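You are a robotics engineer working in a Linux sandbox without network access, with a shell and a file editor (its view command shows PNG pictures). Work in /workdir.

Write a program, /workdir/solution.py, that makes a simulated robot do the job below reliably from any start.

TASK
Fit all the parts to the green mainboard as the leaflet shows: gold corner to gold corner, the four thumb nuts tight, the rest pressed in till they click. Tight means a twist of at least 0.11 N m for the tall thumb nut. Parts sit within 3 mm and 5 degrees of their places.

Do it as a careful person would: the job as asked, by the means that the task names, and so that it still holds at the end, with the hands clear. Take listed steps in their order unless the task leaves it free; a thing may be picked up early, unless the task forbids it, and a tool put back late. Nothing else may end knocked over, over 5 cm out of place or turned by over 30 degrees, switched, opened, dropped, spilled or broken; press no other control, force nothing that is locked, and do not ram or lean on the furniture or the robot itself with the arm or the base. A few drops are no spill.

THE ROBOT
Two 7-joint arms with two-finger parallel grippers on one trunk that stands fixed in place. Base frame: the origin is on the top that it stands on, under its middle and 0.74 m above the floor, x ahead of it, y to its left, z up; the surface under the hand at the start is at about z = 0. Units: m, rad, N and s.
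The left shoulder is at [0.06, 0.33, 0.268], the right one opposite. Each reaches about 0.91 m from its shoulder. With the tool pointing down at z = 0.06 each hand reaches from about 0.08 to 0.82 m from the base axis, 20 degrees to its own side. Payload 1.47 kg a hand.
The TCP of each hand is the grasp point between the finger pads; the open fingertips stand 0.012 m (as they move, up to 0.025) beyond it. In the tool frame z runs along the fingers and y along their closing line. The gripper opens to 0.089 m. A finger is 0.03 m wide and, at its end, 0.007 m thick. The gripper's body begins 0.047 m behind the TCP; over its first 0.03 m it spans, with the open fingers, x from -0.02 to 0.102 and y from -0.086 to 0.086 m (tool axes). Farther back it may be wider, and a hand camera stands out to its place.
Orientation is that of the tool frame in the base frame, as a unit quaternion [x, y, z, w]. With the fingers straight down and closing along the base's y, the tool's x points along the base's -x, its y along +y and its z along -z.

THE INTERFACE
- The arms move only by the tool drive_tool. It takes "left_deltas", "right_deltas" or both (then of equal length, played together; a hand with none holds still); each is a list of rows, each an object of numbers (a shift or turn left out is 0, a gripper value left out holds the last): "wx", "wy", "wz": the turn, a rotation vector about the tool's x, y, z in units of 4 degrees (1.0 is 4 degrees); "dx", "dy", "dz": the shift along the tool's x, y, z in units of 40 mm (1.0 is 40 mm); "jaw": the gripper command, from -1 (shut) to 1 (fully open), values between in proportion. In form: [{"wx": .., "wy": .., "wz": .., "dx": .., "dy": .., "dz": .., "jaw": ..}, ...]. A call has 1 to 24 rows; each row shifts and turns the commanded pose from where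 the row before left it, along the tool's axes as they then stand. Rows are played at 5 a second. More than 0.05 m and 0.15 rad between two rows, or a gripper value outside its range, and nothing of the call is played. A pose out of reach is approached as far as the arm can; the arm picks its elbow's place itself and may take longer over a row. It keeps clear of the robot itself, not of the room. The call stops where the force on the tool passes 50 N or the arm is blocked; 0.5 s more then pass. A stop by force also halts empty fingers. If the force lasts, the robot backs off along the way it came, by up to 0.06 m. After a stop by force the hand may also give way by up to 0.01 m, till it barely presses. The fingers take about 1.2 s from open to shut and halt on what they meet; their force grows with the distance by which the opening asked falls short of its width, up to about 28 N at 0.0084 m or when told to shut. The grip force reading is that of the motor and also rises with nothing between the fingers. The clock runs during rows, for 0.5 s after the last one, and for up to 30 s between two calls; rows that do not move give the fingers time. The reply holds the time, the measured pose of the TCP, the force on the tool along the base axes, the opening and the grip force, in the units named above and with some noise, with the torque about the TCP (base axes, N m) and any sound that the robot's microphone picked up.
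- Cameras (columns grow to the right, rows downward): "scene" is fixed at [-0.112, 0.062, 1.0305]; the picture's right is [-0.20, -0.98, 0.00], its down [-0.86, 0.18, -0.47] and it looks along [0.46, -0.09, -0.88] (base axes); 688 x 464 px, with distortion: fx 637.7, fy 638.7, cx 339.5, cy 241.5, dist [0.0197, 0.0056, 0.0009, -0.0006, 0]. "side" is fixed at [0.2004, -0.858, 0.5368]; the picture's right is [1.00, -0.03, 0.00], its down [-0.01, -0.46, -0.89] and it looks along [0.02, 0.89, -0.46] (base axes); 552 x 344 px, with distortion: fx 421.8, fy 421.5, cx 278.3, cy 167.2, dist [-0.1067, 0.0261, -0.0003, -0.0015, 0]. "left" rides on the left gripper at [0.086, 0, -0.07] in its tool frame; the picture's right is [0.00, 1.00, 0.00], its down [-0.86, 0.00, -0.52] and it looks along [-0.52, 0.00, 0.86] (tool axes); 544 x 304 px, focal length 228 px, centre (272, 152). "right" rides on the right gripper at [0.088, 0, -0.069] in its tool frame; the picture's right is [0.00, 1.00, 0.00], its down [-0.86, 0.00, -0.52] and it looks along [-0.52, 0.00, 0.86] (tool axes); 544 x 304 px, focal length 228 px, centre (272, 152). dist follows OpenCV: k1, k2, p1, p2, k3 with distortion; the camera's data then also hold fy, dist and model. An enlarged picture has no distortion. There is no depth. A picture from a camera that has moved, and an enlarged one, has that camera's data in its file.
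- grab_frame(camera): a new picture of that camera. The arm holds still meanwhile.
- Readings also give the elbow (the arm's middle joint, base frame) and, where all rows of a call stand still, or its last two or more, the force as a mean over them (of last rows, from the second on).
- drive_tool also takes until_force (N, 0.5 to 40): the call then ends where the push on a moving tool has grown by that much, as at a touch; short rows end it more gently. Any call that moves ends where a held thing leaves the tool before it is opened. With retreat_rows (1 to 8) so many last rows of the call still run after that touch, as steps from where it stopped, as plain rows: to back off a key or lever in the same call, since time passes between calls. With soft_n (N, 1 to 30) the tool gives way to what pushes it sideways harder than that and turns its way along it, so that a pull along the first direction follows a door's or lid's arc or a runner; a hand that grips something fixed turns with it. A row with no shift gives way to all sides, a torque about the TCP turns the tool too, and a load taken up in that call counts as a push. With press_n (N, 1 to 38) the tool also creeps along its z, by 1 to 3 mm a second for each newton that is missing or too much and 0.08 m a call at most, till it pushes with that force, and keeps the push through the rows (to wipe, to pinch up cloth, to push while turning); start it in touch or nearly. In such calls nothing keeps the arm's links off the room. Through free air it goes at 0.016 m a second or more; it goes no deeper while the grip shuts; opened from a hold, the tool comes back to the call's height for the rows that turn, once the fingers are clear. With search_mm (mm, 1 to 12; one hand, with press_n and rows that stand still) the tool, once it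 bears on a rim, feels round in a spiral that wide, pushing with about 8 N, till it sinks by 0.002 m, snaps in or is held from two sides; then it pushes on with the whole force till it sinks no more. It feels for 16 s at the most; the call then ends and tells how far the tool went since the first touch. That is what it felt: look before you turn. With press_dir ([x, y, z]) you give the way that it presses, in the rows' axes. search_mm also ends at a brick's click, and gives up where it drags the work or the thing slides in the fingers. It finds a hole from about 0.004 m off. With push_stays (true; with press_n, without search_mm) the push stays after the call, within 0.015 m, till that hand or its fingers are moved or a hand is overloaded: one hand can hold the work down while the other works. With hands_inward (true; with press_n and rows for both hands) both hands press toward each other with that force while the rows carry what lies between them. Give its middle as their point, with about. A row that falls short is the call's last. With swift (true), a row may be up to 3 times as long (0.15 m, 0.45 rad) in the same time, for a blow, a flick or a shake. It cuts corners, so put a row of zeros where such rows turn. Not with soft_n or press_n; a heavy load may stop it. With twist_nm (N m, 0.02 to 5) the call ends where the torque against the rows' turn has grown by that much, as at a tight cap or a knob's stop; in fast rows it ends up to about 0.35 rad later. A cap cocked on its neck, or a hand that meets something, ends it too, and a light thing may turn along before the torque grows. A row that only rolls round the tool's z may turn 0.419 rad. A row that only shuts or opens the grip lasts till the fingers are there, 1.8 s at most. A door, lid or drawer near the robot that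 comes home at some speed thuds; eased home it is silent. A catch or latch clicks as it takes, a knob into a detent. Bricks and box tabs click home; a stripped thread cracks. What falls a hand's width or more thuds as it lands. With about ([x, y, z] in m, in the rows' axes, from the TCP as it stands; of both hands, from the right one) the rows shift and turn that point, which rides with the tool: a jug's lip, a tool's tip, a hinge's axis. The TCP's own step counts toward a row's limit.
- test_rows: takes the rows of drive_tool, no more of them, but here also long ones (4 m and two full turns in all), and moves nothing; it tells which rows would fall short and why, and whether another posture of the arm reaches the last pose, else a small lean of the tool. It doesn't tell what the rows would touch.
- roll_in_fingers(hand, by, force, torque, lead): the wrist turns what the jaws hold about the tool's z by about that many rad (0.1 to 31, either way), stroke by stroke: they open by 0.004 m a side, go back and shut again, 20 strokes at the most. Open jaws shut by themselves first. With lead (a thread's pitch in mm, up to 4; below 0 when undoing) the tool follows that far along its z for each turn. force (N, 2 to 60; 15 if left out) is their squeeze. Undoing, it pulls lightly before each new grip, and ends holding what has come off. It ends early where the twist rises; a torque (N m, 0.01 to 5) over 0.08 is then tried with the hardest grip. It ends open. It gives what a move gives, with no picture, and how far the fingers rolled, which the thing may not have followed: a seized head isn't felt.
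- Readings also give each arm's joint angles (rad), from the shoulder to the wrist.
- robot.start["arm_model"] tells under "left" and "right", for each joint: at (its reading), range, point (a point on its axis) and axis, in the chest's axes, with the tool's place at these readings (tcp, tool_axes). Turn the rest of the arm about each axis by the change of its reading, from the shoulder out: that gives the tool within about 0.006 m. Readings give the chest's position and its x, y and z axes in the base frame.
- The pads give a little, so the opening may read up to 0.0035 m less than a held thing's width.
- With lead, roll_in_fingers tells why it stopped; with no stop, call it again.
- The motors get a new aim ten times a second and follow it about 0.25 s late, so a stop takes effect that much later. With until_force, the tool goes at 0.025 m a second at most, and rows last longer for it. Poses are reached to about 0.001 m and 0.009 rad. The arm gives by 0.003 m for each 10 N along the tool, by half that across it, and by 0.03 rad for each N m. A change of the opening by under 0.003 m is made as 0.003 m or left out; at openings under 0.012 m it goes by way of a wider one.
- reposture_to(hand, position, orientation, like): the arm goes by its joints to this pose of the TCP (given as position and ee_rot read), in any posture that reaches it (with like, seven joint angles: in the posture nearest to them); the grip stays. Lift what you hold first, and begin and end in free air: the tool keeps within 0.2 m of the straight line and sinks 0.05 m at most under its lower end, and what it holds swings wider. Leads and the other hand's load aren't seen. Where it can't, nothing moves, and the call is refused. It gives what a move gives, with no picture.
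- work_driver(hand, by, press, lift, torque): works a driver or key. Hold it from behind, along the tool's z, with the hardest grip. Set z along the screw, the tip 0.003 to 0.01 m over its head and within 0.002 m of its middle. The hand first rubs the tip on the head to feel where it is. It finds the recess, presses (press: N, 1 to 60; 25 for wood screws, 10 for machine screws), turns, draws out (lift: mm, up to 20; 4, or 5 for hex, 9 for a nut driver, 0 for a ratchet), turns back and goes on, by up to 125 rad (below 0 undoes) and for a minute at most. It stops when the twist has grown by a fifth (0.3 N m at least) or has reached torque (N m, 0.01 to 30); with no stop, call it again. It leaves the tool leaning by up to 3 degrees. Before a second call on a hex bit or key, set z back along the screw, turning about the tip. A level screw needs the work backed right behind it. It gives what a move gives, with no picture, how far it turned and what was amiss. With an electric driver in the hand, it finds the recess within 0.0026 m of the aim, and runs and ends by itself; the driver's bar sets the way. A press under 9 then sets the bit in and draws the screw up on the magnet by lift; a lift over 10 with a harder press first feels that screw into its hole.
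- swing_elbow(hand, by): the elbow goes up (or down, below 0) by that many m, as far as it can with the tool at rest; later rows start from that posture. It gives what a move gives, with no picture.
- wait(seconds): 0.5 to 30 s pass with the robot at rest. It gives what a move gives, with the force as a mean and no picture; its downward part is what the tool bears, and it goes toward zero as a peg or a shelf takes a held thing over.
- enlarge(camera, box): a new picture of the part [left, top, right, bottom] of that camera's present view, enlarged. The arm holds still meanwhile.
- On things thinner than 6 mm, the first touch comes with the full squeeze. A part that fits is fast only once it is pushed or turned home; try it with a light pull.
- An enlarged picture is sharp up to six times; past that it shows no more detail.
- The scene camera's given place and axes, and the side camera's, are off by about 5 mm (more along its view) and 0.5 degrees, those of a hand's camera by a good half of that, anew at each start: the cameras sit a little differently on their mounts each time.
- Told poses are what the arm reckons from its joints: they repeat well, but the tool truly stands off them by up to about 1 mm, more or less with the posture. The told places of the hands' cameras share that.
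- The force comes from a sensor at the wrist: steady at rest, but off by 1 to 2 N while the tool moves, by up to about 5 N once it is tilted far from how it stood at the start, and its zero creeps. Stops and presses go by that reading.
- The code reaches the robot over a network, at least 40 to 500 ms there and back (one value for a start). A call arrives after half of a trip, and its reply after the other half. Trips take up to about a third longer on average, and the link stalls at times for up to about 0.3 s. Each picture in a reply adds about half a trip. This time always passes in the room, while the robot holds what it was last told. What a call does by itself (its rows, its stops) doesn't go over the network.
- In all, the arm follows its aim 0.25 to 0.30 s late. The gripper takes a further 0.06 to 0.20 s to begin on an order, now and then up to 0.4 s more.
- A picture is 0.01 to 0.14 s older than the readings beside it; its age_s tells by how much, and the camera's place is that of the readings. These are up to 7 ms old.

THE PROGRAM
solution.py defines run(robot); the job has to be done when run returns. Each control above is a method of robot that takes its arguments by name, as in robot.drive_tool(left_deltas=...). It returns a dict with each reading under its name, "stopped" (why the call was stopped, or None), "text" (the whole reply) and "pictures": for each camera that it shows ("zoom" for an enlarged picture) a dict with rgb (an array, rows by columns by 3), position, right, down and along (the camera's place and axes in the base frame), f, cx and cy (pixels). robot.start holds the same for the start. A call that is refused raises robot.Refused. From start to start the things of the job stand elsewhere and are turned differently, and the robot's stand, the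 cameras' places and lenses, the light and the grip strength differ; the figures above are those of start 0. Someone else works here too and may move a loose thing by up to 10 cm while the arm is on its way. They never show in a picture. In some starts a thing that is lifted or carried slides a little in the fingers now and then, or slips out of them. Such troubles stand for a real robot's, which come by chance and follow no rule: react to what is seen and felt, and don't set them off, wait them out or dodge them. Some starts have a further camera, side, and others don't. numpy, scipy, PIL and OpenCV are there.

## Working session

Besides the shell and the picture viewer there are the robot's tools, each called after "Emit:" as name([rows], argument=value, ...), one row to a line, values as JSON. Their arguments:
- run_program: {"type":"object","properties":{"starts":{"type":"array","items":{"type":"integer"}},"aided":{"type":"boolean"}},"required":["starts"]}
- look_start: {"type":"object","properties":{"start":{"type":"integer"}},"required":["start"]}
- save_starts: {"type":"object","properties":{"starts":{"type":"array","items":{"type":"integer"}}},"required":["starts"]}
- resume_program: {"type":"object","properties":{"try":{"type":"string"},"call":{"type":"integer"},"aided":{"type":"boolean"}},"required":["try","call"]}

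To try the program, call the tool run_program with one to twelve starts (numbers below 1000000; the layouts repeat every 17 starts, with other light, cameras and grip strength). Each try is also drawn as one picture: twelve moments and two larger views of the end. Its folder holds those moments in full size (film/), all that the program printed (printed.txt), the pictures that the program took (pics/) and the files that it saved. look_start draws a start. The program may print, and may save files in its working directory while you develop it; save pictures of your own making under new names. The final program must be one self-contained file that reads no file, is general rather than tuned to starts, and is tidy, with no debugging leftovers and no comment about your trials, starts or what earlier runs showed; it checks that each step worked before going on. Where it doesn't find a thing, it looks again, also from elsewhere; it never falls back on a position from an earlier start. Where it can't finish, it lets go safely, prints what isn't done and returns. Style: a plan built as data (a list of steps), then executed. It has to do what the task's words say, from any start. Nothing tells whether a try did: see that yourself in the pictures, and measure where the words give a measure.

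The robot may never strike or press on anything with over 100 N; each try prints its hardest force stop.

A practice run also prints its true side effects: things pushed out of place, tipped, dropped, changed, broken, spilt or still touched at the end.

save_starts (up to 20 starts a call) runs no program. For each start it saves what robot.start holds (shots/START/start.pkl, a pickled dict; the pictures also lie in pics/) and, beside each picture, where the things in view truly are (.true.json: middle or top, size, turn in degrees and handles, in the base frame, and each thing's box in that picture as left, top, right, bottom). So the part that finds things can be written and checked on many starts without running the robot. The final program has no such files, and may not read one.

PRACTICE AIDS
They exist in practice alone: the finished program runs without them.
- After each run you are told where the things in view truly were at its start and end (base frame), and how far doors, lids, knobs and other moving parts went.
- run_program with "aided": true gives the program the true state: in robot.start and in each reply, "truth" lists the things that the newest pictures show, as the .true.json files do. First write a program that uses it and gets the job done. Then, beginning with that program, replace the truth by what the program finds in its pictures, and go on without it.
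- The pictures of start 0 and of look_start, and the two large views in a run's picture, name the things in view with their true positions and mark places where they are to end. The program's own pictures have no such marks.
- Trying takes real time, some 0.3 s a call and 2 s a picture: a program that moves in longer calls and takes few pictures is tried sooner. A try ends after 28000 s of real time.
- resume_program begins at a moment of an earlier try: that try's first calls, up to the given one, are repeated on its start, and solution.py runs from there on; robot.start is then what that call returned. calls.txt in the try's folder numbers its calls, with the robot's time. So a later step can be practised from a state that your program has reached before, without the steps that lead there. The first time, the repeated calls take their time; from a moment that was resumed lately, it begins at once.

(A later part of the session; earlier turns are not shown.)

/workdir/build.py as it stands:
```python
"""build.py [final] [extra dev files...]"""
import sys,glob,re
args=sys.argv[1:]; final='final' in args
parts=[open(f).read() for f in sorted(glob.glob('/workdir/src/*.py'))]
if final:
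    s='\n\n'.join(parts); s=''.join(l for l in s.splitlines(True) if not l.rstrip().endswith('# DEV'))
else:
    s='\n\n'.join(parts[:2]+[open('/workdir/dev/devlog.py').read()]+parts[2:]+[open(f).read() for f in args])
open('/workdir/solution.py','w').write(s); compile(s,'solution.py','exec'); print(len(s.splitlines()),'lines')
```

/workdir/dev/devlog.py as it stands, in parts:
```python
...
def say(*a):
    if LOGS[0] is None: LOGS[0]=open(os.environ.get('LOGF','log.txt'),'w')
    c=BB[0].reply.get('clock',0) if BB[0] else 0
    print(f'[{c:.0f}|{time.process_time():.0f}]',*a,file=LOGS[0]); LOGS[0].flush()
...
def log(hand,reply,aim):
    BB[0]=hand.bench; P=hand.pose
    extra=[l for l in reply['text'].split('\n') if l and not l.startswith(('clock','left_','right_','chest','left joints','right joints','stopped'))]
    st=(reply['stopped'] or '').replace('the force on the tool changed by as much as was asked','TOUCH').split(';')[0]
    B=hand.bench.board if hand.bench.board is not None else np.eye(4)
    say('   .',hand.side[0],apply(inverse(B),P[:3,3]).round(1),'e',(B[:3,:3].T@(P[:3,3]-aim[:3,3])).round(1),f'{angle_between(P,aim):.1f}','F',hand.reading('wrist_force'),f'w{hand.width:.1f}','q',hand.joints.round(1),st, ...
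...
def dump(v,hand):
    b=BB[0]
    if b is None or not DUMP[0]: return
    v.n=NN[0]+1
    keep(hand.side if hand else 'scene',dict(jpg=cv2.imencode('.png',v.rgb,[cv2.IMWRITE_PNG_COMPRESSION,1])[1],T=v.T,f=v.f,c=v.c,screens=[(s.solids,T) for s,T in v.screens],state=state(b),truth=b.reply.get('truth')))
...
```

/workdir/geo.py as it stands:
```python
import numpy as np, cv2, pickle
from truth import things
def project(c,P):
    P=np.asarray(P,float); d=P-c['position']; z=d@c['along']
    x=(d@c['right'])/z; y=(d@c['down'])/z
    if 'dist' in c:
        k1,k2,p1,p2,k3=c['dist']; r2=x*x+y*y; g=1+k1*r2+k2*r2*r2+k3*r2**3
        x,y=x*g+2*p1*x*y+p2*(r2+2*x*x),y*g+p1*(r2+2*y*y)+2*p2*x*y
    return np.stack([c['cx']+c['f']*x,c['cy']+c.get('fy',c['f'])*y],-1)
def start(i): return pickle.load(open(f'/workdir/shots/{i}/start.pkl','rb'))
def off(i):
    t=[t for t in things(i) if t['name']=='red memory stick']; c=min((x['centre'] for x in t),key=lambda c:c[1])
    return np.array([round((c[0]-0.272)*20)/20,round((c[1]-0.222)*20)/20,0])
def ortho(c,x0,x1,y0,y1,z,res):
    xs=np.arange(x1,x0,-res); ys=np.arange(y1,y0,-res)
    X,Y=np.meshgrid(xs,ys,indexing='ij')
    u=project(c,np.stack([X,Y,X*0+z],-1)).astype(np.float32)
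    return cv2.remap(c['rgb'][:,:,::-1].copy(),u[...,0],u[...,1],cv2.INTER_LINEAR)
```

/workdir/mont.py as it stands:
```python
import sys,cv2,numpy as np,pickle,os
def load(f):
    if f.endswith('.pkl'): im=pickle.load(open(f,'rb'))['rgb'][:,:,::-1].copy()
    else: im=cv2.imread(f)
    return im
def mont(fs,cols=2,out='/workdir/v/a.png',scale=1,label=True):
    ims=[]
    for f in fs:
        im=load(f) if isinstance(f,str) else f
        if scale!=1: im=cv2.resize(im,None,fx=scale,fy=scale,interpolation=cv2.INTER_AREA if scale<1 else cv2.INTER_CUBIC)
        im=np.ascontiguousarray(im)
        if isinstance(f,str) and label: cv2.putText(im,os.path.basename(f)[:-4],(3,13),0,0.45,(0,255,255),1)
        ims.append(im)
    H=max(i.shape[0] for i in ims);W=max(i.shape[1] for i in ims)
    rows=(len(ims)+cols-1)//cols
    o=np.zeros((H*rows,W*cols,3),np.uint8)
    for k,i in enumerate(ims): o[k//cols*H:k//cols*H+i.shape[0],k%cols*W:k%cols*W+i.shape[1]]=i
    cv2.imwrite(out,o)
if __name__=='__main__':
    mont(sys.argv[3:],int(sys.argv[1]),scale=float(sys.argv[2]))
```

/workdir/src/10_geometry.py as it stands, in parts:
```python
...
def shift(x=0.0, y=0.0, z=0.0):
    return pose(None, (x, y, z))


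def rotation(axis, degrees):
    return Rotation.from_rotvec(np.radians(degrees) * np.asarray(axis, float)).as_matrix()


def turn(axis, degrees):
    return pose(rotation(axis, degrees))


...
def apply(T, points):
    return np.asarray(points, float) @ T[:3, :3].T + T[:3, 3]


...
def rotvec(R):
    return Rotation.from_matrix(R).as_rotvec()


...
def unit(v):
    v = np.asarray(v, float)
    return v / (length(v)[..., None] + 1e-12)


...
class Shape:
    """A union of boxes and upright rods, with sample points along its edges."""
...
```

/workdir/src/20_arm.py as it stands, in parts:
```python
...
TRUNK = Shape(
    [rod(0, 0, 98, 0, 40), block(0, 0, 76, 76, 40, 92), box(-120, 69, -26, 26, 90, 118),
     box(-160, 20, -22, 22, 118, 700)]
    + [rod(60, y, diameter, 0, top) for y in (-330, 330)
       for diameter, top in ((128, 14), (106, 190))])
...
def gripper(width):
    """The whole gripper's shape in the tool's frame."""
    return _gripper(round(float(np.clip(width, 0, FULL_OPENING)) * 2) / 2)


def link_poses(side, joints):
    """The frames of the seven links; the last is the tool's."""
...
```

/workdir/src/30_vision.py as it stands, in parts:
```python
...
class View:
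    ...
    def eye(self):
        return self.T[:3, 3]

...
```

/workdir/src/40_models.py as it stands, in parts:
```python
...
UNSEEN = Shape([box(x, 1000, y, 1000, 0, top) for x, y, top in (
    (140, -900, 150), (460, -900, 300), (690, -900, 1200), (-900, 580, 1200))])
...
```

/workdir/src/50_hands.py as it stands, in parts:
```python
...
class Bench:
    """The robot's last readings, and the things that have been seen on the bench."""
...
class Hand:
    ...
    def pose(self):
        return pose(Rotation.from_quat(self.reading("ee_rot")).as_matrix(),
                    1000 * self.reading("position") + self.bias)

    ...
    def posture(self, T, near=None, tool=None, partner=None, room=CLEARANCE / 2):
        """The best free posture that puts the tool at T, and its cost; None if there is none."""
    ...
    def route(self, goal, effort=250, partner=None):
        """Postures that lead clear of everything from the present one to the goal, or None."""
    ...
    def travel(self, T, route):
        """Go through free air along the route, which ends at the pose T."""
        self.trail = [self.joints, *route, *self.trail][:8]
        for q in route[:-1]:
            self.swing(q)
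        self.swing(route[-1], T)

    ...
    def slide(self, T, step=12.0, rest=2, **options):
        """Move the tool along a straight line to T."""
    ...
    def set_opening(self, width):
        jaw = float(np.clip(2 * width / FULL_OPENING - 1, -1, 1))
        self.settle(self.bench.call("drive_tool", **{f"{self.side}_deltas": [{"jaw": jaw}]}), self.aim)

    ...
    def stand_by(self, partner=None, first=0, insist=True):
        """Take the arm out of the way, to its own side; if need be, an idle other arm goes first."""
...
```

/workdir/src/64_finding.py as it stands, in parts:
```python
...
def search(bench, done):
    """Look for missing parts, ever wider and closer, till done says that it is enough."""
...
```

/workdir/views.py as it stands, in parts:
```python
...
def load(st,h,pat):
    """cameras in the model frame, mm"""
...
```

View /workdir/v/a.png

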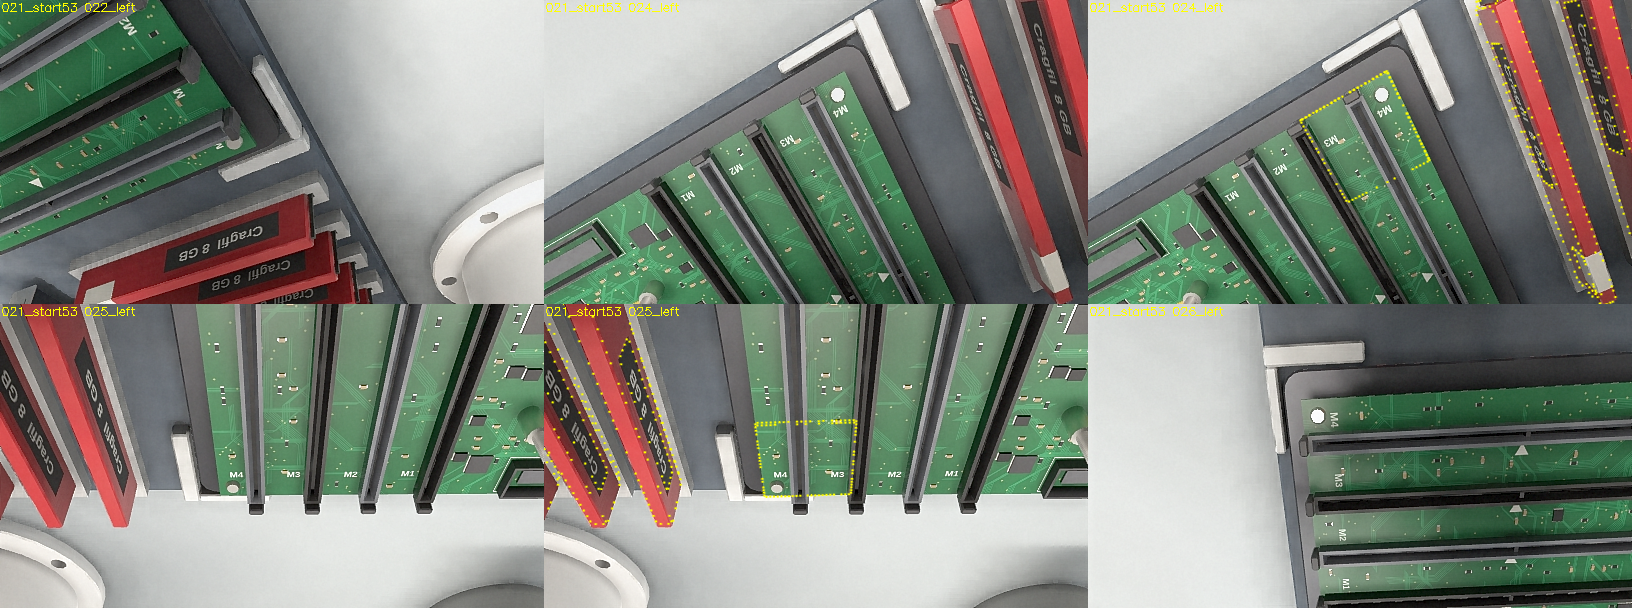

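```bash
cd /workdir; grep -h -B3 -A1 -E "OFF GOAL \[.*[ -][2-5]\.[0-9]" runs/021_start5[2367]/log.txt | sed 's/  */ /g; s/ e \[[^]]*\] [0-9.]* F \[[^]]*\]//' | cut -c1-170 | head -64; grep -h -B4 -A3 "arm was stopped" runs/021*/log.txt | sed 's/  */ /g' | cut -c1-250
```

```text
[2507|227] . r [ 157. -172.9 256.3] w0.0 q [ 1.2 -0.7 0.1 2.6 0. 1.2 0.7] 
[2507|227] SIGHT memory stick 0.00 
[2511|228] . r [397.3 2.6 532.2] w0.0 q [-0.7 -0.6 0.2 1.8 -2.5 -1.5 3. ] 
[2511|228] OFF GOAL [-1.25 0.5 0.31 -0.49 -2.26 -2.71 2.28]
[2513|228] . r [474.1 123.5 713.5] w0.0 q [-0.7 -0.6 0. 1.8 -1.9 -0.7 2.3] 
--
[3060|280] . l [49.7 97.3 94. ] w10.1 q [ 0.4 0.1 0.3 2.3 -0.1 0.7 -0.9] 
[3060|282] VIEW right 5.3 2
[3069|282] . r [332.7 -15.2 529.6] w29.0 q [-0.4 -0.6 0.3 1.7 -2.7 -1.4 1.1] 
[3069|282] OFF GOAL [-0.73 0.45 0.21 -0.52 -2.72 -2.74 2.71]
[3069|282] REFUSED right 2 [-0.424, -0.606, 0.257, 1.674, -2.663, -1.431, 1.082] [0.343, -0.713, 0.109, 2.243, -1.512, -0.34, -0.681] other [0.374, 0.138, 0.274, 2.304, -
--
[3450|323] . l [213.2 131.1 166.5] w16.1 q [ 0.1 0.4 0.6 1.9 0.5 0.8 -1.3] 
[3455|323] . l [200. 53. 157.7] w16.1 q [0.3 0.3 0.4 2. 0.9 1. 1.2] 
[3460|323] . r [411. 17.9 570.4] w25.9 q [ 1.4 -0.9 -0.2 1.9 2.2 -1.3 -2.1] 
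[3460|323] OFF GOAL [ 1.88 0.31 -0.25 -0.44 1.42 -2.51 -1.68]
[3460|323] REFUSED right 2 [1.356, -0.911, -0.182, 1.906, 2.201, -1.335, -2.075] [0.773, -0.901, -0.07, 2.449, 1.603, -0.275, -1.099] other [0.293, 0.3, 0.389, 2.044, 0.8
[3467|323] . r [378.8 82.6 603.1] w25.9 q [ 0. -0.8 -0.1 2.1 -2.5 -0.5 2.9] 
[3467|323] OFF GOAL [-1.06 0.08 0.01 -0.09 -4.39 0.29 4.52]
[3469|323] . r [261.1 28.4 732.8] w25.9 q [ 0.2 -0.8 -0.1 2.2 -1.5 -0.4 1.9] 
--
[913|104] ===== 6 clock 913.2 pic 90 call 307
[919|108] . r [138.4 -10.8 295.9] w29.0 q [ 0.5 -0.8 0.6 2.5 -0.2 1.2 -0.4] 
[923|108] . r [336.9 -23.3 549.5] w29.0 q [ 0.8 -0.7 -0.1 1.7 2.8 -1.5 -2.3] 
[923|108] OFF GOAL [ 0.79 0.49 -0.06 -0.47 2.61 -2.96 -2.56]
[926|108] . r [527.4 168. 813.5] w29.0 q [ 0. -0.7 -0.2 1.9 1.3 0.1 -1. ] 
--
[1216|123] . l [ 199.1 -116.7 92.2] w10.6 q [ 0.4 0.3 0.9 2.3 -0.3 0.5 -0.5] 
[1219|123] . l [143.4 89.2 237.2] w10.6 q [ 0.9 -0.1 -0. 2.4 1.1 0.5 -1.7] 
[1224|123] . r [462.8 82.5 569.9] w29.0 q [ 0.2 -0.5 0.1 1.6 2.5 -1.3 -2.1] 
[1224|123] OFF GOAL [ 0.74 0.59 -0.16 -0.59 2.51 -2.45 -2.6 ]
[1224|123] REFUSED right 2 [0.164, -0.454, 0.068, 1.597, 2.538, -1.346, -2.128] [0.067, -0.549, 0.049, 2.094, 1.696, -0.035, -0.311] other [0.873, -0.145, -0.021, 2.389, 
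--
[2386|281] PICK left c5.5 ['Site', 'Sharing'] tilt 2/90 18.7 [25.7, 28.7] [ 0. -2. -0.2]
[2389|281] . l [-361.2 69.1 379.9] w25.9 q [-0. -0.6 -0.2 2.1 -0.1 1.6 0.2] 
[2395|281] . r [455.7 34.3 508.8] w15.9 q [ 0.8 -0.6 -0.4 1.7 2.7 -1.6 -2.4] 
[2395|281] OFF GOAL [ 0.83 0.38 -0.29 -0.47 2.76 -3.04 -2.71]
[2397|281] . r [645.7 166.5 783.2] w15.9 q [ 0.1 -0.6 -0.4 1.9 1.2 0. -1.1] 
--
[2636|321] . l [214.2 22.5 124.9] w15.7 q [ 1. 0.4 0.2 1.8 -0.2 1. -1.8] 
[2641|321] . l [144.8 105. 155.8] w15.1 q [ 0.7 0.4 -0.1 1.9 0.9 1.2 1.3] 
[2647|321] . r [618.5 -83.6 644.7] w25.9 q [ 0. -0.5 -0.2 1.2 2.5 -1.6 -2.6] 
[2647|321] OFF GOAL [ 0.53 0.51 -0.13 -0.68 2.85 -2.96 -2.98]
[2647|321] REFUSED right 2 [0.01, -0.492, -0.243, 1.232, 2.454, -1.6, -2.566] [0.128, -0.617, -0.178, 2.074, 1.709, -0.381, -1.991] other [0.707, 0.367, -0.103, 1.915, 0.
--
[452|71] . r [659.2 -79.9 400.8] w29.9 q [-1. -0.6 -0.1 2.1 -0. 1.6 0.1] 
[456|71] . l [146.9 88.6 233.4] w10.5 q [ 0.5 -0.2 0.4 2.4 1.4 0.3 1.2] 
[462|72] . r [ 579.1 -196. 546.3] w29.9 q [-1.9 -0.6 0.2 1.5 -3.1 -1.7 2.8] 
[462|72] OFF GOAL [-1.12 0.45 0.22 -0.42 -2.61 -3.52 2.47]
[469|72] . r [597.7 100.6 629.3] w29.9 q [-0.7 -0.6 -0.1 1.7 -2.8 -0.7 -3. ] 
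[469|72] OFF GOAL [ 0.77 0.03 -0.22 -0.1 -0.75 0.26 -5.7 ]
[473|72] . r [532.4 168.3 689.5] w29.9 q [-0.8 -0.7 0. 1.9 -1.9 -0.5 -0.2] 
--
[1281|127] . r [659.7 -80.5 400.3] w21.1 q [-0.6 -0.6 -0.3 2. -0.2 1.7 0.2] 
[1281|127] VIEW right 3.9 2
[1290|127] . r [526.7 -12.1 555.1] w21.1 q [-1.5 -0.6 0.3 1.5 -2.7 -1.6 2.1] 
[1290|127] OFF GOAL [-1.05 0.45 0.27 -0.52 -2.54 -3.05 2.53]
[1292|127] . r [499.3 214.9 722.9] w21.1 q [-0.9 -0.6 0.3 1.7 -2.7 -0.3 1.4] 
--
[1496|170] MEET 3.1 [156.5 93.8 214.1] r[ -52.7 25.1 -155.3]
[1499|170] . l [151.1 73.9 243.2] w42.2 q [ 0.5 -0.2 0.4 2.4 1.3 0.6 2.8] 
[1506|170] . r [459.8 59.8 600.7] w29.9 q [-1.2 -0.5 0.3 1.3 -2.6 -1.5 2.7] 
[1506|170] OFF GOAL [-1.05 0.48 0.32 -0.64 -2.49 -2.86 2.62]
[1508|170] . r [368.9 165.8 742. ] w29.9 q [-0.2 -0.5 -0.1 1.6 -2.2 -0.7 1.6] 
[4353|761] OFF GOAL [-0.01 0.5 -0.6 -0.15 -0.29 -0.32 0.96]
[4353|761] REFUSED right 1 [1.161, 0.585, -1.836, 1.531, -0.784, -0.808, -0.265] [0.728, 0.04, -0.75, 1.741, 0.315, -0.547, -0.102] other [-0.044, -0.616, -0.173, 2.143, -0.101, 1.606, 0.157]
[4355|761] . r [308.4 400.6 717.9] e [-96.4 -21.7 -7.9] 41.0 F [-9.7 -0.8 -6. ] w18.0 q [ 1.1 0.7 -1.9 1.6 -0.6 -0.9 -0.1] stopped (right hand): the force on the tool passed its limit at 55 N (the readings are from after the stop) stops so far: 1, th
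[4355|761] OFF GOAL [ 0.17 0.36 -0.56 -0.05 -0.34 -0.2 0.11]
[4355|761] SETBACK the right arm was stopped: stopped (right hand): the force on the tool passed its limit at 55 N (the readings are from after the stop); the commanded pose is now the measured one 570
[4357|761] . r [311.8 384.9 712.1] e [-0.4 2.6 1.4] 0.3 F [-0.2 -1.3 -1.4] w16.0 q [ 1.2 0.7 -1.9 1.7 -0.6 -0.9 -0.1] stops so far: 1, the hardest at 55 N
[4359|762] . r [885. 154.9 748. ] e [ 1.2 -1.2 -0.5] 0.4 F [-1.3 -1.5 -2.1] w16.0 q [ 0.9 -0.1 -1.7 1.7 0.2 -0.4 0.3] stops so far: 1, the hardest at 55 N
[4361|762] . r [862.8 178.6 586.2] e [ 0.3 0.1 -0.6] 0.1 F [ 0.2 -0.3 -1.5] w16.0 q [ 0.4 -0.3 -1.1 1.7 -0.1 0.5 0.3] stops so far: 1, the hardest at 55 N
```

```bash
cd /workdir; cat > /tmp/t.py <<'E'
exec(open('lib.py').read())
import re,glob
rows=[];allq=[]
for f in sorted(glob.glob('runs/021_start*/log.txt')):
    L=open(f).read().splitlines()
    for i,l in enumerate(L):
        m=re.search(r' \. ([lr]) .* q \[([^\]]*)\]',l)
        if m: q=np.array(m[2].split(),float); s=m[1]; allq.append(q)
        if 'OFF GOAL' in l:
            d=np.array(re.search(r'GOAL \[([^\]]*)\]',l)[1].split(),float)
            if abs(d[0]+d[2])>0.06 or np.abs(d[[1,3,4,5,6]]).max()>0.06:
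                side=dict(l='left',r='right')[s]; F=link_poses(side,q-d); F2=link_poses(side,q)
                rows.append((round(q[1]-d[1],2),f[14:16],s,(q-d).round(1).tolist(),'dev',np.abs(d).max().round(1),'elbow',F[3,:3,3].round().tolist(),'->',F2[3,:3,3].round().tolist()))
for r in sorted(rows): print(*r)
allq=np.array(allq); print(np.percentile(allq,[0,0.1,1,5,95,99,99.9,100],axis=0))
E
python /tmp/t.py | cut -c1-150
```

```text
-1.51 54 l [-0.8, -1.5, -0.2, 2.2, -0.2, 2.5, -2.1] dev 0.9 elbow [-149.0, 129.0, 337.0] -> [84.0, 62.0, 396.0]
-1.51 54 l [-0.8, -1.5, -0.2, 2.3, -0.2, 2.4, -2.0] dev 0.9 elbow [-140.0, 121.0, 337.0] -> [84.0, 62.0, 396.0]
-1.48 54 l [-0.8, -1.5, -0.3, 2.3, -0.1, 2.4, -1.6] dev 1.2 elbow [-143.0, 126.0, 345.0] -> [156.0, 94.0, 422.0]
-1.42 53 l [-0.9, -1.4, -0.2, 2.3, -0.2, 2.5, -2.1] dev 0.9 elbow [-128.0, 119.0, 362.0] -> [108.0, 80.0, 422.0]
-1.41 54 l [-0.9, -1.4, -0.2, 2.2, -0.2, 2.5, -2.1] dev 0.9 elbow [-127.0, 120.0, 365.0] -> [108.0, 80.0, 422.0]
-1.31 57 r [0.1, -1.3, -0.3, 2.3, 0.2, 1.7, 0.3] dev 0.5 elbow [-208.0, -363.0, 392.0] -> [-178.0, -241.0, 422.0]
-1.27 53 r [-0.5, -1.3, -0.0, 1.9, -0.3, 1.5, 1.6] dev 0.9 elbow [-172.0, -203.0, 405.0] -> [12.0, -80.0, 423.0]
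-1.23 52 r [0.0, -1.2, -0.5, 2.2, 0.3, 1.8, -0.8] dev 0.2 elbow [-200.0, -367.0, 409.0] -> [-180.0, -307.0, 442.0]
-1.21 52 r [-0.5, -1.2, 0.0, 2.3, 0.8, 1.2, -0.4] dev 2.5 elbow [-166.0, -210.0, 420.0] -> [37.0, -526.0, 490.0]
-1.19 53 r [0.0, -1.2, -0.0, 2.2, 0.2, 1.5, 0.3] dev 3.0 elbow [-192.0, -335.0, 426.0] -> [-40.0, -440.0, 526.0]
-1.18 63 r [-0.2, -1.2, 0.2, 2.1, -0.4, 1.7, -0.1] dev 0.5 elbow [-183.0, -264.0, 427.0] -> [-168.0, -395.0, 447.0]
-1.13 57 r [0.3, -1.1, -0.4, 2.1, 0.3, 1.7, -0.9] dev 0.4 elbow [-166.0, -425.0, 437.0] -> [-160.0, -324.0, 469.0]
-1.12 57 r [-1.0, -1.1, 0.4, 1.9, 0.1, 1.6, -0.2] dev 0.9 elbow [-61.0, -118.0, 438.0] -> [-113.0, -297.0, 508.0]
-1.11 62 r [1.5, -1.1, -0.8, 2.7, 2.8, -0.1, -1.3] dev 0.2 elbow [84.0, -579.0, 429.0] -> [80.0, -577.0, 434.0]
-1.1 52 r [0.6, -1.1, -0.1, 2.3, -0.2, 1.2, 0.7] dev 2.7 elbow [-139.0, -459.0, 447.0] -> [-27.0, -243.0, 539.0]
-1.1 62 r [0.7, -1.1, -0.6, 2.0, 0.5, 1.2, 1.0] dev 0.3 elbow [-104.0, -510.0, 439.0] -> [-115.0, -436.0, 484.0]
-1.09 53 r [-0.5, -1.1, 0.3, 2.2, -0.0, 1.2, 0.5] dev 2.6 elbow [-136.0, -197.0, 448.0] -> [-34.0, -344.0, 550.0]
-1.09 54 r [-0.3, -1.1, -0.0, 2.0, -0.2, 1.5, 0.4] dev 3.2 elbow [-167.0, -266.0, 450.0] -> [-59.0, -359.0, 539.0]
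-1.05 52 r [0.3, -1.0, 0.1, 2.2, 0.0, 1.3, -1.6] dev 2.7 elbow [-157.0, -399.0, 459.0] -> [-48.0, -267.0, 538.0]
-1.05 57 r [-0.8, -1.0, -0.0, 1.9, -0.5, 1.8, 0.3] dev 3.5 elbow [-103.0, -170.0, 459.0] -> [110.0, -217.0, 539.0]
-1.05 57 r [-0.4, -1.0, 0.0, 2.0, -0.2, 1.4, -0.4] dev 3.0 elbow [-145.0, -229.0, 459.0] -> [67.0, -205.0, 538.0]
-1.04 63 r [-0.8, -1.0, 0.2, 1.7, 0.3, 1.8, 0.4] dev 1.0 elbow [-94.0, -164.0, 461.0] -> [-134.0, -364.0, 491.0]
-1.03 54 r [-0.6, -1.0, 0.1, 1.8, 0.1, 1.1, 0.2] dev 2.6 elbow [-123.0, -200.0, 464.0] -> [-1.0, -356.0, 558.0]
-1.01 56 r [-0.5, -1.0, -0.1, 1.9, -0.4, 1.4, 0.4] dev 3.0 elbow [-132.0, -222.0, 468.0] -> [-35.0, -340.0, 550.0]
-1.0 52 r [-0.7, -1.0, -0.3, 2.0, 0.0, 1.0, 0.4] dev 0.4 elbow [-118.0, -200.0, 469.0] -> [-39.0, -159.0, 490.0]
-0.98 56 r [-0.0, -1.0, -0.1, 2.2, -0.1, 1.4, 0.3] dev 3.0 elbow [-154.0, -329.0, 475.0] -> [-13.0, -434.0, 537.0]
-0.98 57 r [-0.1, -1.0, -0.0, 1.9, -0.1, 1.4, 0.1] dev 2.9 elbow [-152.0, -299.0, 475.0] -> [40.0, -234.0, 549.0]
-0.98 62 r [-0.1, -1.0, -0.0, 1.9, -0.1, 1.3, 0.1] dev 2.8 elbow [-153.0, -313.0, 475.0] -> [30.0, -237.0, 549.0]
-0.97 57 r [-0.3, -1.0, -0.0, 2.0, -0.1, 1.5, 0.3] dev 3.2 elbow [-141.0, -261.0, 477.0] -> [-23.0, -382.0, 549.0]
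-0.96 63 r [-0.2, -1.0, -0.4, 1.9, 0.8, 1.1, -2.0] dev 0.5 elbow [-153.0, -316.0, 476.0] -> [-84.0, -229.0, 508.0]
-0.95 54 r [-0.2, -1.0, -0.2, 2.2, -0.2, 1.2, 0.7] dev 0.5 elbow [-146.0, -296.0, 480.0] -> [-91.0, -203.0, 491.0]
-0.9 53 r [-0.5, -0.9, 0.2, 1.6, -0.3, 1.1, -1.2] dev 0.6 elbow [-113.0, -234.0, 490.0] -> [-115.0, -337.0, 509.0]
-0.9 62 r [-0.5, -0.9, 0.3, 2.1, -0.2, 1.5, 0.4] dev 0.6 elbow [-112.0, -230.0, 489.0] -> [-113.0, -342.0, 510.0]
-0.88 52 r [1.1, -0.9, -0.1, 2.2, 1.9, -0.8, -1.6] dev 4.5 elbow [-29.0, -501.0, 495.0] -> [-114.0, -335.0, 510.0]
-0.86 56 r [-0.2, -0.9, -0.7, 1.8, -0.3, 1.2, 1.1] dev 0.5 elbow [-139.0, -319.0, 489.0] -> [-58.0, -269.0, 534.0]
-0.85 63 r [-0.4, -0.8, -0.2, 2.0, -0.6, 1.1, 0.7] dev 2.5 elbow [-114.0, -264.0, 500.0] -> [123.0, -287.0, 556.0]
-0.75 52 r [0.4, -0.8, 0.2, 2.3, -1.5, -0.3, -0.7] dev 0.8 elbow [-94.0, -381.0, 518.0] -> [-66.0, -410.0, 526.0]
-0.7 53 r [1.2, -0.7, 0.1, 2.5, 0.1, 1.4, -2.4] dev 0.5 elbow [-3.0, -465.0, 526.0] -> [-47.0, -433.0, 526.0]
-0.7 57 r [-0.9, -0.7, 0.1, 2.1, -1.1, -0.2, 2.7] dev 0.4 elbow [-24.0, -207.0, 526.0] -> [16.0, -187.0, 525.0]
-0.66 57 r [-0.7, -0.7, 0.1, 2.1, -1.3, -0.1, -0.1] dev 1.5 elbow [-45.0, -240.0, 532.0] -> [-5.0, -223.0, 538.0]
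-0.65 52 r [-0.1, -0.6, 0.2, 2.0, -2.1, -0.9, 0.2] dev 0.5 elbow [-75.0, -312.0, 533.0] -> [-52.0, -378.0, 539.0]
-0.65 56 r [0.1, -0.6, -0.2, 2.1, 1.7, -0.4, -2.0] dev 0.6 elbow [-75.0, -352.0, 532.0] -> [-61.0, -311.0, 539.0]
-0.64 57 r [-0.2, -0.6, -0.2, 2.0, -1.1, -0.3, 0.1] dev 1.1 elbow [-73.0, -308.0, 534.0] -> [-65.0, -333.0, 538.0]
-0.63 54 r [0.2, -0.6, 0.1, 1.9, 2.1, -1.0, -1.3] dev 4.8 elbow [-69.0, -348.0, 536.0] -> [-25.0, -178.0, 509.0]
-0.63 57 r [-1.5, -0.6, 0.1, 1.8, -2.0, -1.0, 2.7] dev 5.7 elbow [53.0, -200.0, 535.0] -> [-37.0, -255.0, 539.0]
-0.56 57 r [-0.2, -0.6, -0.2, 1.7, 1.2, 0.0, -1.2] dev 1.0 elbow [-52.0, -318.0, 543.0] -> [-41.0, -448.0, 522.0]
-0.52 53 r [0.1, -0.5, 0.0, 2.1, 1.7, -0.1, -0.4] dev 0.4 elbow [-40.0, -338.0, 548.0] -> [-24.0, -377.0, 550.0]
-0.5 57 r [-0.6, -0.5, 0.1, 1.6, -1.8, -0.9, 1.4] dev 0.4 elbow [-13.0, -269.0, 550.0] -> [-34.0, -316.0, 550.0]
-0.48 53 r [0.1, -0.5, 0.0, 1.9, 2.2, -0.7, -1.2] dev 0.4 elbow [-28.0, -342.0, 552.0] -> [-28.0, -292.0, 550.0]
-0.4 54 r [0.3, -0.4, 0.2, 1.5, 1.9, -0.9, -1.2] dev 4.3 elbow [-6.0, -340.0, 558.0] -> [13.0, -185.0, 524.0]
0.1 54 r [1.2, 0.1, -1.2, 1.6, -0.5, -0.5, -1.3] dev 1.0 elbow [123.0, -302.0, 558.0] -> [164.0, -204.0, 517.0]
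0.19 63 r [0.2, 0.2, 0.2, 0.6, -0.1, 1.5, 0.9] dev 0.2 elbow [161.0, -297.0, 546.0] -> [163.0, -299.0, 546.0]
0.34 54 r [0.9, 0.3, -1.3, 1.6, -0.3, -0.7, -0.2] dev 0.6 elbow [166.0, -273.0, 540.0] -> [184.0, -196.0, 503.0]
[[-2.8  -1.4  -2.8   0.5  -3.1  -1.7  -3.1 ]
 [-1.92 -1.4  -1.82  0.7  -2.8  -1.5  -3.  ]
 [-1.   -1.2  -1.    1.1  -1.6  -0.4  -2.6 ]
 [-0.8  -0.9  -0.4   1.5  -0.5   0.5  -1.9 ]
 [ 1.3   0.6   0.5   2.8   1.    1.8   2.1 ]
 [ 1.7   0.9   0.9   2.9   2.    2.1   2.7 ]
 [ 1.9   1.1   1.4   3.    2.7   2.3   3.02]
 [ 2.2   1.2   1.6   3.1   2.9   2.6   3.1 ]]
```

```bash
cd /workdir; cat > dev/probe.py <<'E'
def run(robot):
    b=Bench(robot); BB[0]=b; out=[]
    b.fixtures=[(TRUNK,np.eye(4)),(UNSEEN,np.eye(4))]
    for h in b.hands: h.slide(shift(z=max(400-h.pose[2,3],0))@h.aim,step=30,rest=0)
    for h in b.hands: h.stand_by()
    L,Rr=b.hands
    def row(A,B):
        return dict(zip(("dx","dy","dz","wx","wy","wz"),np.r_[A[:3,:3].T@(B-A)[:3,3]/40,np.degrees(rotvec(A[:3,:3].T@B[:3,:3]))/4].tolist()))
    col=np.array([60.,-330,0]); out_dir=unit([1,0.9,0]); az=np.degrees(np.arctan2(out_dir[1],out_dir[0]))
    T0=shift(300,-100,260)@turn(X,180)
    f=L.posture(T0); L.travel(T0,L.route(f[0]))
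    first=True
    for w in (22,60):
        L.set_opening(w)
        for z in (20,100):
            for ln,ld in ((0,0),(20,0),(40,0),(60,0),(30,80),(55,70)):
                if (w==60 or z==100) and (ln,ld) not in ((0,0),(40,0)): continue
                for yaw in range(-150,151,30):
                    R=rotation(Z,az+ld)@rotation(Y,ln)@rotation(Z,yaw-ld-az)@rotation(X,180)
                    A=pose(R,col+out_dir*260+Z*z); Bp=pose(R,col+out_dir*170+Z*z)
                    rows=[row(L.aim,pose(R,L.aim[:3,3])),row(pose(R,L.aim[:3,3]),A),row(A,Bp)]+[row(Bp,shift(*-out_dir*5)@Bp)]*21
                    t=time.time()
                    try: r=robot.test_rows(left_deltas=rows)
                    except robot.Refused as e: say('REF',e); continue
                    if first: say({k:v for k,v in r.items() if k!='pictures'}); first=False
                    say(w,z,ln,ld,yaw,f'{time.time()-t:.1f}',r['text'][:260].replace('\n','|')); out.append((w,z,ln,ld,yaw,R,r['text']))
    pickle.dump(out,open('probe.pk','wb'))
E
python build.py dev/probe.py
```

```text
2658 lines
```

Emit:
run_program(starts=[59], aided=true)

```text
start 59: the program ran to its end; ended at 74 s after 140 calls; force stops 0; side effects: none; picture: runs/022_start59/film.png
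truly, at the start (base frame, m): copper heat sink middle [0.177, -0.193, 0.021], turned 56.0 degrees; new processor middle [0.24, 0.299, 0.024], turned -90.0 degrees; tall thumb nut middle [0.146, -0.3, 0.009], turned 86.0 degrees; tall thumb nut middle [0.139, -0.054, 0.009], turned 41.0 degrees; tall thumb nut middle [0.241, -0.294, 0.02], turned -136.0 degrees; tall thumb nut middle [0.164, -0.006, 0.009], turned 165.0 degrees; red memory stick middle [0.272, 0.172, 0.028], turned -90.0 degrees; red memory stick middle [0.272, 0.2, 0.028], turned -90.0 degrees; red memory stick middle [0.272, 0.228, 0.028], turned -90.0 degrees; red memory stick middle [0.272, 0.256, 0.028], turned -90.0 degrees; graphics card middle [0.373, 0.24, 0.047], turned -90.0 degrees; network card middle [0.453, 0.294, 0.018], turned 109.0 degrees; narrow heat sink middle [0.458, -0.179, 0.006], turned -90.0 degrees; blue heat sink middle [0.345, -0.264, 0.02], turned -90.0 degrees; boot module middle [0.405, -0.164, 0.031], turned -90.0 degrees; security module middle [0.454, -0.29, 0.01], turned -101.0 degrees
truly, at the end (base frame, m): copper heat sink middle [0.177, -0.193, 0.021], turned 56.0 degrees; new processor middle [0.24, 0.299, 0.024], turned -90.0 degrees; tall thumb nut middle [0.146, -0.3, 0.009], turned 86.0 degrees; tall thumb nut middle [0.139, -0.054, 0.009], turned 41.0 degrees; tall thumb nut middle [0.241, -0.294, 0.02], turned -136.0 degrees; tall thumb nut middle [0.164, -0.006, 0.009], turned 165.0 degrees; red memory stick middle [0.272, 0.172, 0.028], turned -90.0 degrees; red memory stick middle [0.272, 0.2, 0.028], turned -90.0 degrees; red memory stick middle [0.272, 0.228, 0.028], turned -90.0 degrees; red memory stick middle [0.272, 0.256, 0.028],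 turned -90.0 degrees; graphics card middle [0.373, 0.24, 0.047], turned -90.0 degrees; network card middle [0.453, 0.294, 0.018], turned 109.0 degrees; narrow heat sink middle [0.458, -0.179, 0.006], turned -90.0 degrees; blue heat sink middle [0.345, -0.264, 0.02], turned -90.0 degrees; boot module middle [0.405, -0.164, 0.031], turned -90.0 degrees; security module middle [0.454, -0.29, 0.01], turned -101.0 degrees
```

```bash
cd /workdir; sed -n 5,14p runs/022_start59/log.txt | cut -c1-420; python - <<'E'
import pickle
o=pickle.load(open('runs/022_start59/probe.pk','rb')); print(len(o)); print(o[5][-1][:1500])
E
```

```text
[14|1]    . l [430.  182.1 336.9] e [0.2 1.  1.1] 0.1 F [ 0.2  0.1 -0.2] w88.8 q [ 0.3 -0.3  0.1  2.  -0.   1.4  0.6]  
[16|1]    . l [301.  -98.9 260.5] e [1.  1.1 0.5] 0.3 F [-0.1  0.4  0. ] w88.8 q [ 0.7  0.1  0.4  1.9 -0.   1.2  1.1]  
[19|1]    . l [ 299.8 -100.1  260.6] e [-0.2 -0.1  0.6] 0.3 F [0.  0.1 0.2] w21.6 q [ 0.7  0.1  0.4  1.9 -0.   1.2  1.1]  
[19|1] {'stopped': None, 'text': 'left hand would fall short: row 3, 4, 5, 6, 7, 8, 9, 10, 11, 12, 13, 14, 15, 16, 17, 18, 19, 20, 21, 22, 23, 24 (row 3: the arm would meet the other arm; short by 0.006 m and 0.0 rad; no clear posture reaches the last pose from here)', 'left hand would fall short': 'row 3, 4, 5, 6, 7, 8, 9, 10, 11, 12, 13, 14, 15, 16, 17, 18, 19, 20, 21, 22, 23, 24 (row 3: the arm would meet the othe
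[19|1] 22 20 0 0 -150 2.2 left hand would fall short: row 3, 4, 5, 6, 7, 8, 9, 10, 11, 12, 13, 14, 15, 16, 17, 18, 19, 20, 21, 22, 23, 24 (row 3: the arm would meet the other arm; short by 0.006 m and 0.0 rad; no clear posture reaches the last pose from here)
[19|1] 22 20 0 0 -120 1.5 left hand would fall short: row 3, 4, 5, 6, 7, 8, 9, 10, 11, 12, 13, 14, 15, 16, 17, 18, 19, 20, 21, 22, 23, 24 (row 3: the arm would meet the other arm; short by 0.007 m and 0.0 rad; no clear posture reaches the last pose from here)
[19|1] 22 20 0 0 -90 1.3 left hand would fall short: row 4, 5, 6, 7, 8, 9, 10, 11, 12, 13, 14, 15, 16, 17, 18, 19, 20, 21, 22, 23, 24 (row 4: the arm would meet the other arm; short by 0.008 m and 0.0 rad; no clear posture reaches the last pose from here)
[19|1] 22 20 0 0 -60 1.5 left hand would fall short: row 4, 5, 6, 7, 8, 9, 10, 11, 12, 13, 14, 15, 16, 17, 18, 19, 20, 21, 22, 23, 24 (row 4: the arm would meet the other arm; short by 0.008 m and 0.0 rad; no clear posture reaches the last pose from here)
[19|1] 22 20 0 0 -30 1.3 left hand would fall short: row 4, 5, 6, 7, 8, 9, 10, 11, 12, 13, 14, 15, 16, 17, 18, 19, 20, 21, 22, 23, 24 (row 4: the arm would meet the other arm; short by 0.008 m and 0.0 rad; no clear posture reaches the last pose from here)
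[19|1] 22 20 0 0 0 1.1 left hand would fall short: row 4, 5, 6, 7, 8, 9, 10, 11, 12, 13, 14, 15, 16, 17, 18, 19, 20, 21, 22, 23, 24 (row 4: the arm would meet the other arm; short by 0.008 m and 0.0 rad; no clear posture reaches the last pose from here)
132
left hand would fall short: row 4, 5, 6, 7, 8, 9, 10, 11, 12, 13, 14, 15, 16, 17, 18, 19, 20, 21, 22, 23, 24 (row 4: the arm would meet the other arm; short by 0.008 m and 0.0 rad; no clear posture reaches the last pose from here)
```

```bash
cd /workdir; cat > /tmp/t.py <<'E'
exec(open('lib.py').read())
import re
o=pickle.load(open('runs/022_start59/probe.pk','rb')); D={}
for w,z,ln,ld,yaw,R,t in o:
    m=re.search(r'\(row (\d+): ([^;]*); short by ([\d.]+)',t)
    s='   ok' if not m else f"{170-5*(int(m[1])-3)+float(m[3])*1000:4.0f}{'B' if 'body' in m[2] else 'A' if 'other' in m[2] else '?'}" if int(m[1])>3 else f" r{m[1]}{'B' if 'body' in m[2] else 'A' if 'other' in m[2] else '?'} "
    D.setdefault((w,z,ln,ld),[]).append(s)
for k,v in D.items(): print(str(k).ljust(18),*v)
print(set(re.findall(r'row \d+: ([^;]*);',' '.join(x[-1] for x in o))))
E
python /tmp/t.py
```

```text
(22, 20, 0, 0)      r3A   r3A   173A  173A  173A  173A  173A  173A  173A  r3A   r2B 
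(22, 20, 20, 0)     138B  138B  107B  121B  123B  102B   94A   94A   99B  121B  146B
(22, 20, 40, 0)      97B   97B   99B  102B  102B   99B   92B   90B   99B  102B  102B
(22, 20, 60, 0)      94B   94B  106B  106B  107B  106B   94B   94B  106B  106B  107B
(22, 20, 30, 80)    146B  157B  139B  126B  133B  121B  102B  103B  103B  129B  r3B 
(22, 20, 55, 70)    142?  111B  103B  101B  109B  102B   96B  125B  139B  r3B   r3B 
(22, 100, 0, 0)     173A  173A  r3A   r3A   r3A   173A  173A  173A  r3A   r3A   r2B 
(22, 100, 40, 0)    157A  131A  106B  106B  106B  106B  106B  104B  105B  106B  107B
(60, 20, 0, 0)      r3A   r3A   173A  173A  173A  173A  173A  173A  173A  r3A   r2B 
(60, 20, 40, 0)      97B   97B  113B  120B  121B  115B   94B   89B  113B  120B  121B
(60, 100, 0, 0)     173A  173A  r3A   r3A   r3A   173A  173A  173A  r3A   r3A   r2B 
(60, 100, 40, 0)    157A  131A  106B  111B  110B  107B   97B   92A  106B  111B  110B
{"the arm would meet the robot's body", 'joint 1, 2 at its end (1 is at the shoulder)', 'the arm would meet the other arm'}
```

```bash
cd /workdir; cat > /tmp/t.py <<'E'
exec(open('lib.py').read())
import re
o=pickle.load(open('runs/022_start59/probe.pk','rb')); col=np.array([60.,-330,0]); od=unit([1,0.9,0]); P=[]
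for w,z,ln,ld,yaw,R,t in o:
    m=re.search(r'\(row (\d+): ([^;]*); short by ([\d.]+)',t)
    if m and int(m[1])>3 and 'body' in m[2]:
        d=170-5*(int(m[1])-3)+float(m[3])*1000; T=pose(R,col+od*d+Z*z); g=gripper(w); r=[]
        for s in g.solids:
            W=apply(T,Shape([s]).wire); r.append(np.hypot(np.hypot(*(W[:,:2]-col[:2]).T),np.maximum(W[:,2]-190,0)).min())
        r=np.array(r); r=np.r_[r[:8].reshape(4,2).min(1),r[8:]]
        print(w,z,ln,ld,str(yaw).rjust(4),f'{d:4.0f} |',*[f'{x:4.0f}' for x in r]); P.append((w,T))
pickle.dump(P,open('/tmp/P.pk','wb'))
E
echo "                    pad back knk1 knk2 body1 body2 box cam stalk flange"; python /tmp/t.py | awk 'NR%2==1 || $1==60'
```

```text
                    pad back knk1 knk2 body1 body2 box cam stalk flange
22 20 20 0 -150  138 |  112  122  128  133  125  127  194   59   91  154
22 20 20 0  -90  107 |   76   80   78   73   72   75  148   84   99  123
22 20 20 0  -30  123 |   94   93   88   75   86   94  128  171  162  139
22 20 20 0   90   99 |   68   72   70   66   64   67   85  171  151  115
22 20 20 0  150  146 |  117  116  111   98  109  117  172  149  163  162
22 20 40 0 -120   97 |   66   77   94  103  102  113  170   60   95  164
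22 20 40 0  -60  102 |   71   72   81   74   90  109  150  140  154  169
22 20 40 0    0   99 |   65   72   84   87   89  102  113  186  177  166
22 20 40 0   60   90 |   59   71   88   96   95  106   97  187  174  157
22 20 40 0  120  102 |   71   72   81   74   90  109  138  163  165  169
22 20 60 0 -150   94 |   64   75  102  114  119  140  179   96  132  205
22 20 60 0  -90  106 |   72   80  103  110  119  140  184  139  165  217
22 20 60 0  -30  107 |   75   79  101  103  119  143  165  184  192  218
22 20 60 0   30   94 |   64   75  102  114  119  140  134  188  191  205
22 20 60 0   90  106 |   72   80  103  110  119  140  153  193  197  217
22 20 60 0  150  107 |   75   79  101  103  119  143  177  159  181  218
22 20 30 80 -120  157 |  134  140  138  141  132  131  199   59   88  148
22 20 30 80  -60  126 |  106  100   85   68   76   78  141  106  114  121
22 20 30 80    0  121 |   96   99   86   75   72   72   97  175  152  117
22 20 30 80   60  103 |   80   87   87   91   82   81   63  185  154  102
22 20 30 80  120  129 |  108  103   88   71   79   81  109  166  156  123
22 20 55 70  -90  103 |   75   75   74   75   80   96  154   55   89  159
22 20 55 70  -30  109 |   80   80   76   66   83  102  131  146  151  163
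22 20 55 70   30   96 |   75   85   85   88   81   88   92  186  165  154
22 20 55 70   90  139 |  110  110  108  104  110  123  128  204  198  186
22 100 40 0  -60  106 |   75   76   85   78   94  113  154  143  158  180
22 100 40 0    0  106 |   72   79   91   94   96  109  120  193  184  180
22 100 40 0   60  104 |   73   84  101  109  109  120  111  200  188  178
22 100 40 0  120  106 |   75   76   85   78   94  113  142  167  169  180
60 20 40 0 -150   97 |   72   84  100  111  104  116  172   56   92  164
60 20 40 0 -120   97 |   69   81   97  107  102  113  170   60   95  164
60 20 40 0  -90  113 |   72   79   91   93  101  114  175  115  138  180
60 20 40 0  -60  120 |   77   78   87   80  108  127  168  155  171  187
60 20 40 0  -30  121 |   77   79   88   83  107  125  154  186  187  188
60 20 40 0    0  115 |   75   84   97  102  105  117  128  201  193  182
60 20 40 0   30   94 |   69   82   98  108  101  113  101  192  179  161
60 20 40 0   60   89 |   62   74   90   99   94  105   96  186  173  156
60 20 40 0   90  113 |   72   79   91   93  101  114  130  196  189  180
60 20 40 0  120  120 |   77   78   87   80  108  127  156  180  183  187
60 20 40 0  150  121 |   77   79   88   83  107  125  172  150  169  188
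60 100 40 0  -90  106 |   65   73   84   87   94  107  169  109  133  180
60 100 40 0  -60  111 |   68   69   78   71   99  118  159  147  163  185
60 100 40 0  -30  110 |   66   68   77   72   97  114  143  176  176  184
60 100 40 0    0  107 |   68   77   90   95   97  110  121  194  185  181
60 100 40 0   30   97 |   72   84  100  111  104  116  104  195  182  172
60 100 40 0   90  106 |   65   73   84   87   94  107  123  189  182  180
60 100 40 0  120  111 |   68   69   78   71   99  118  147  171  174  185
60 100 40 0  150  110 |   66   68   77   72   97  114  161  140  159  184
```

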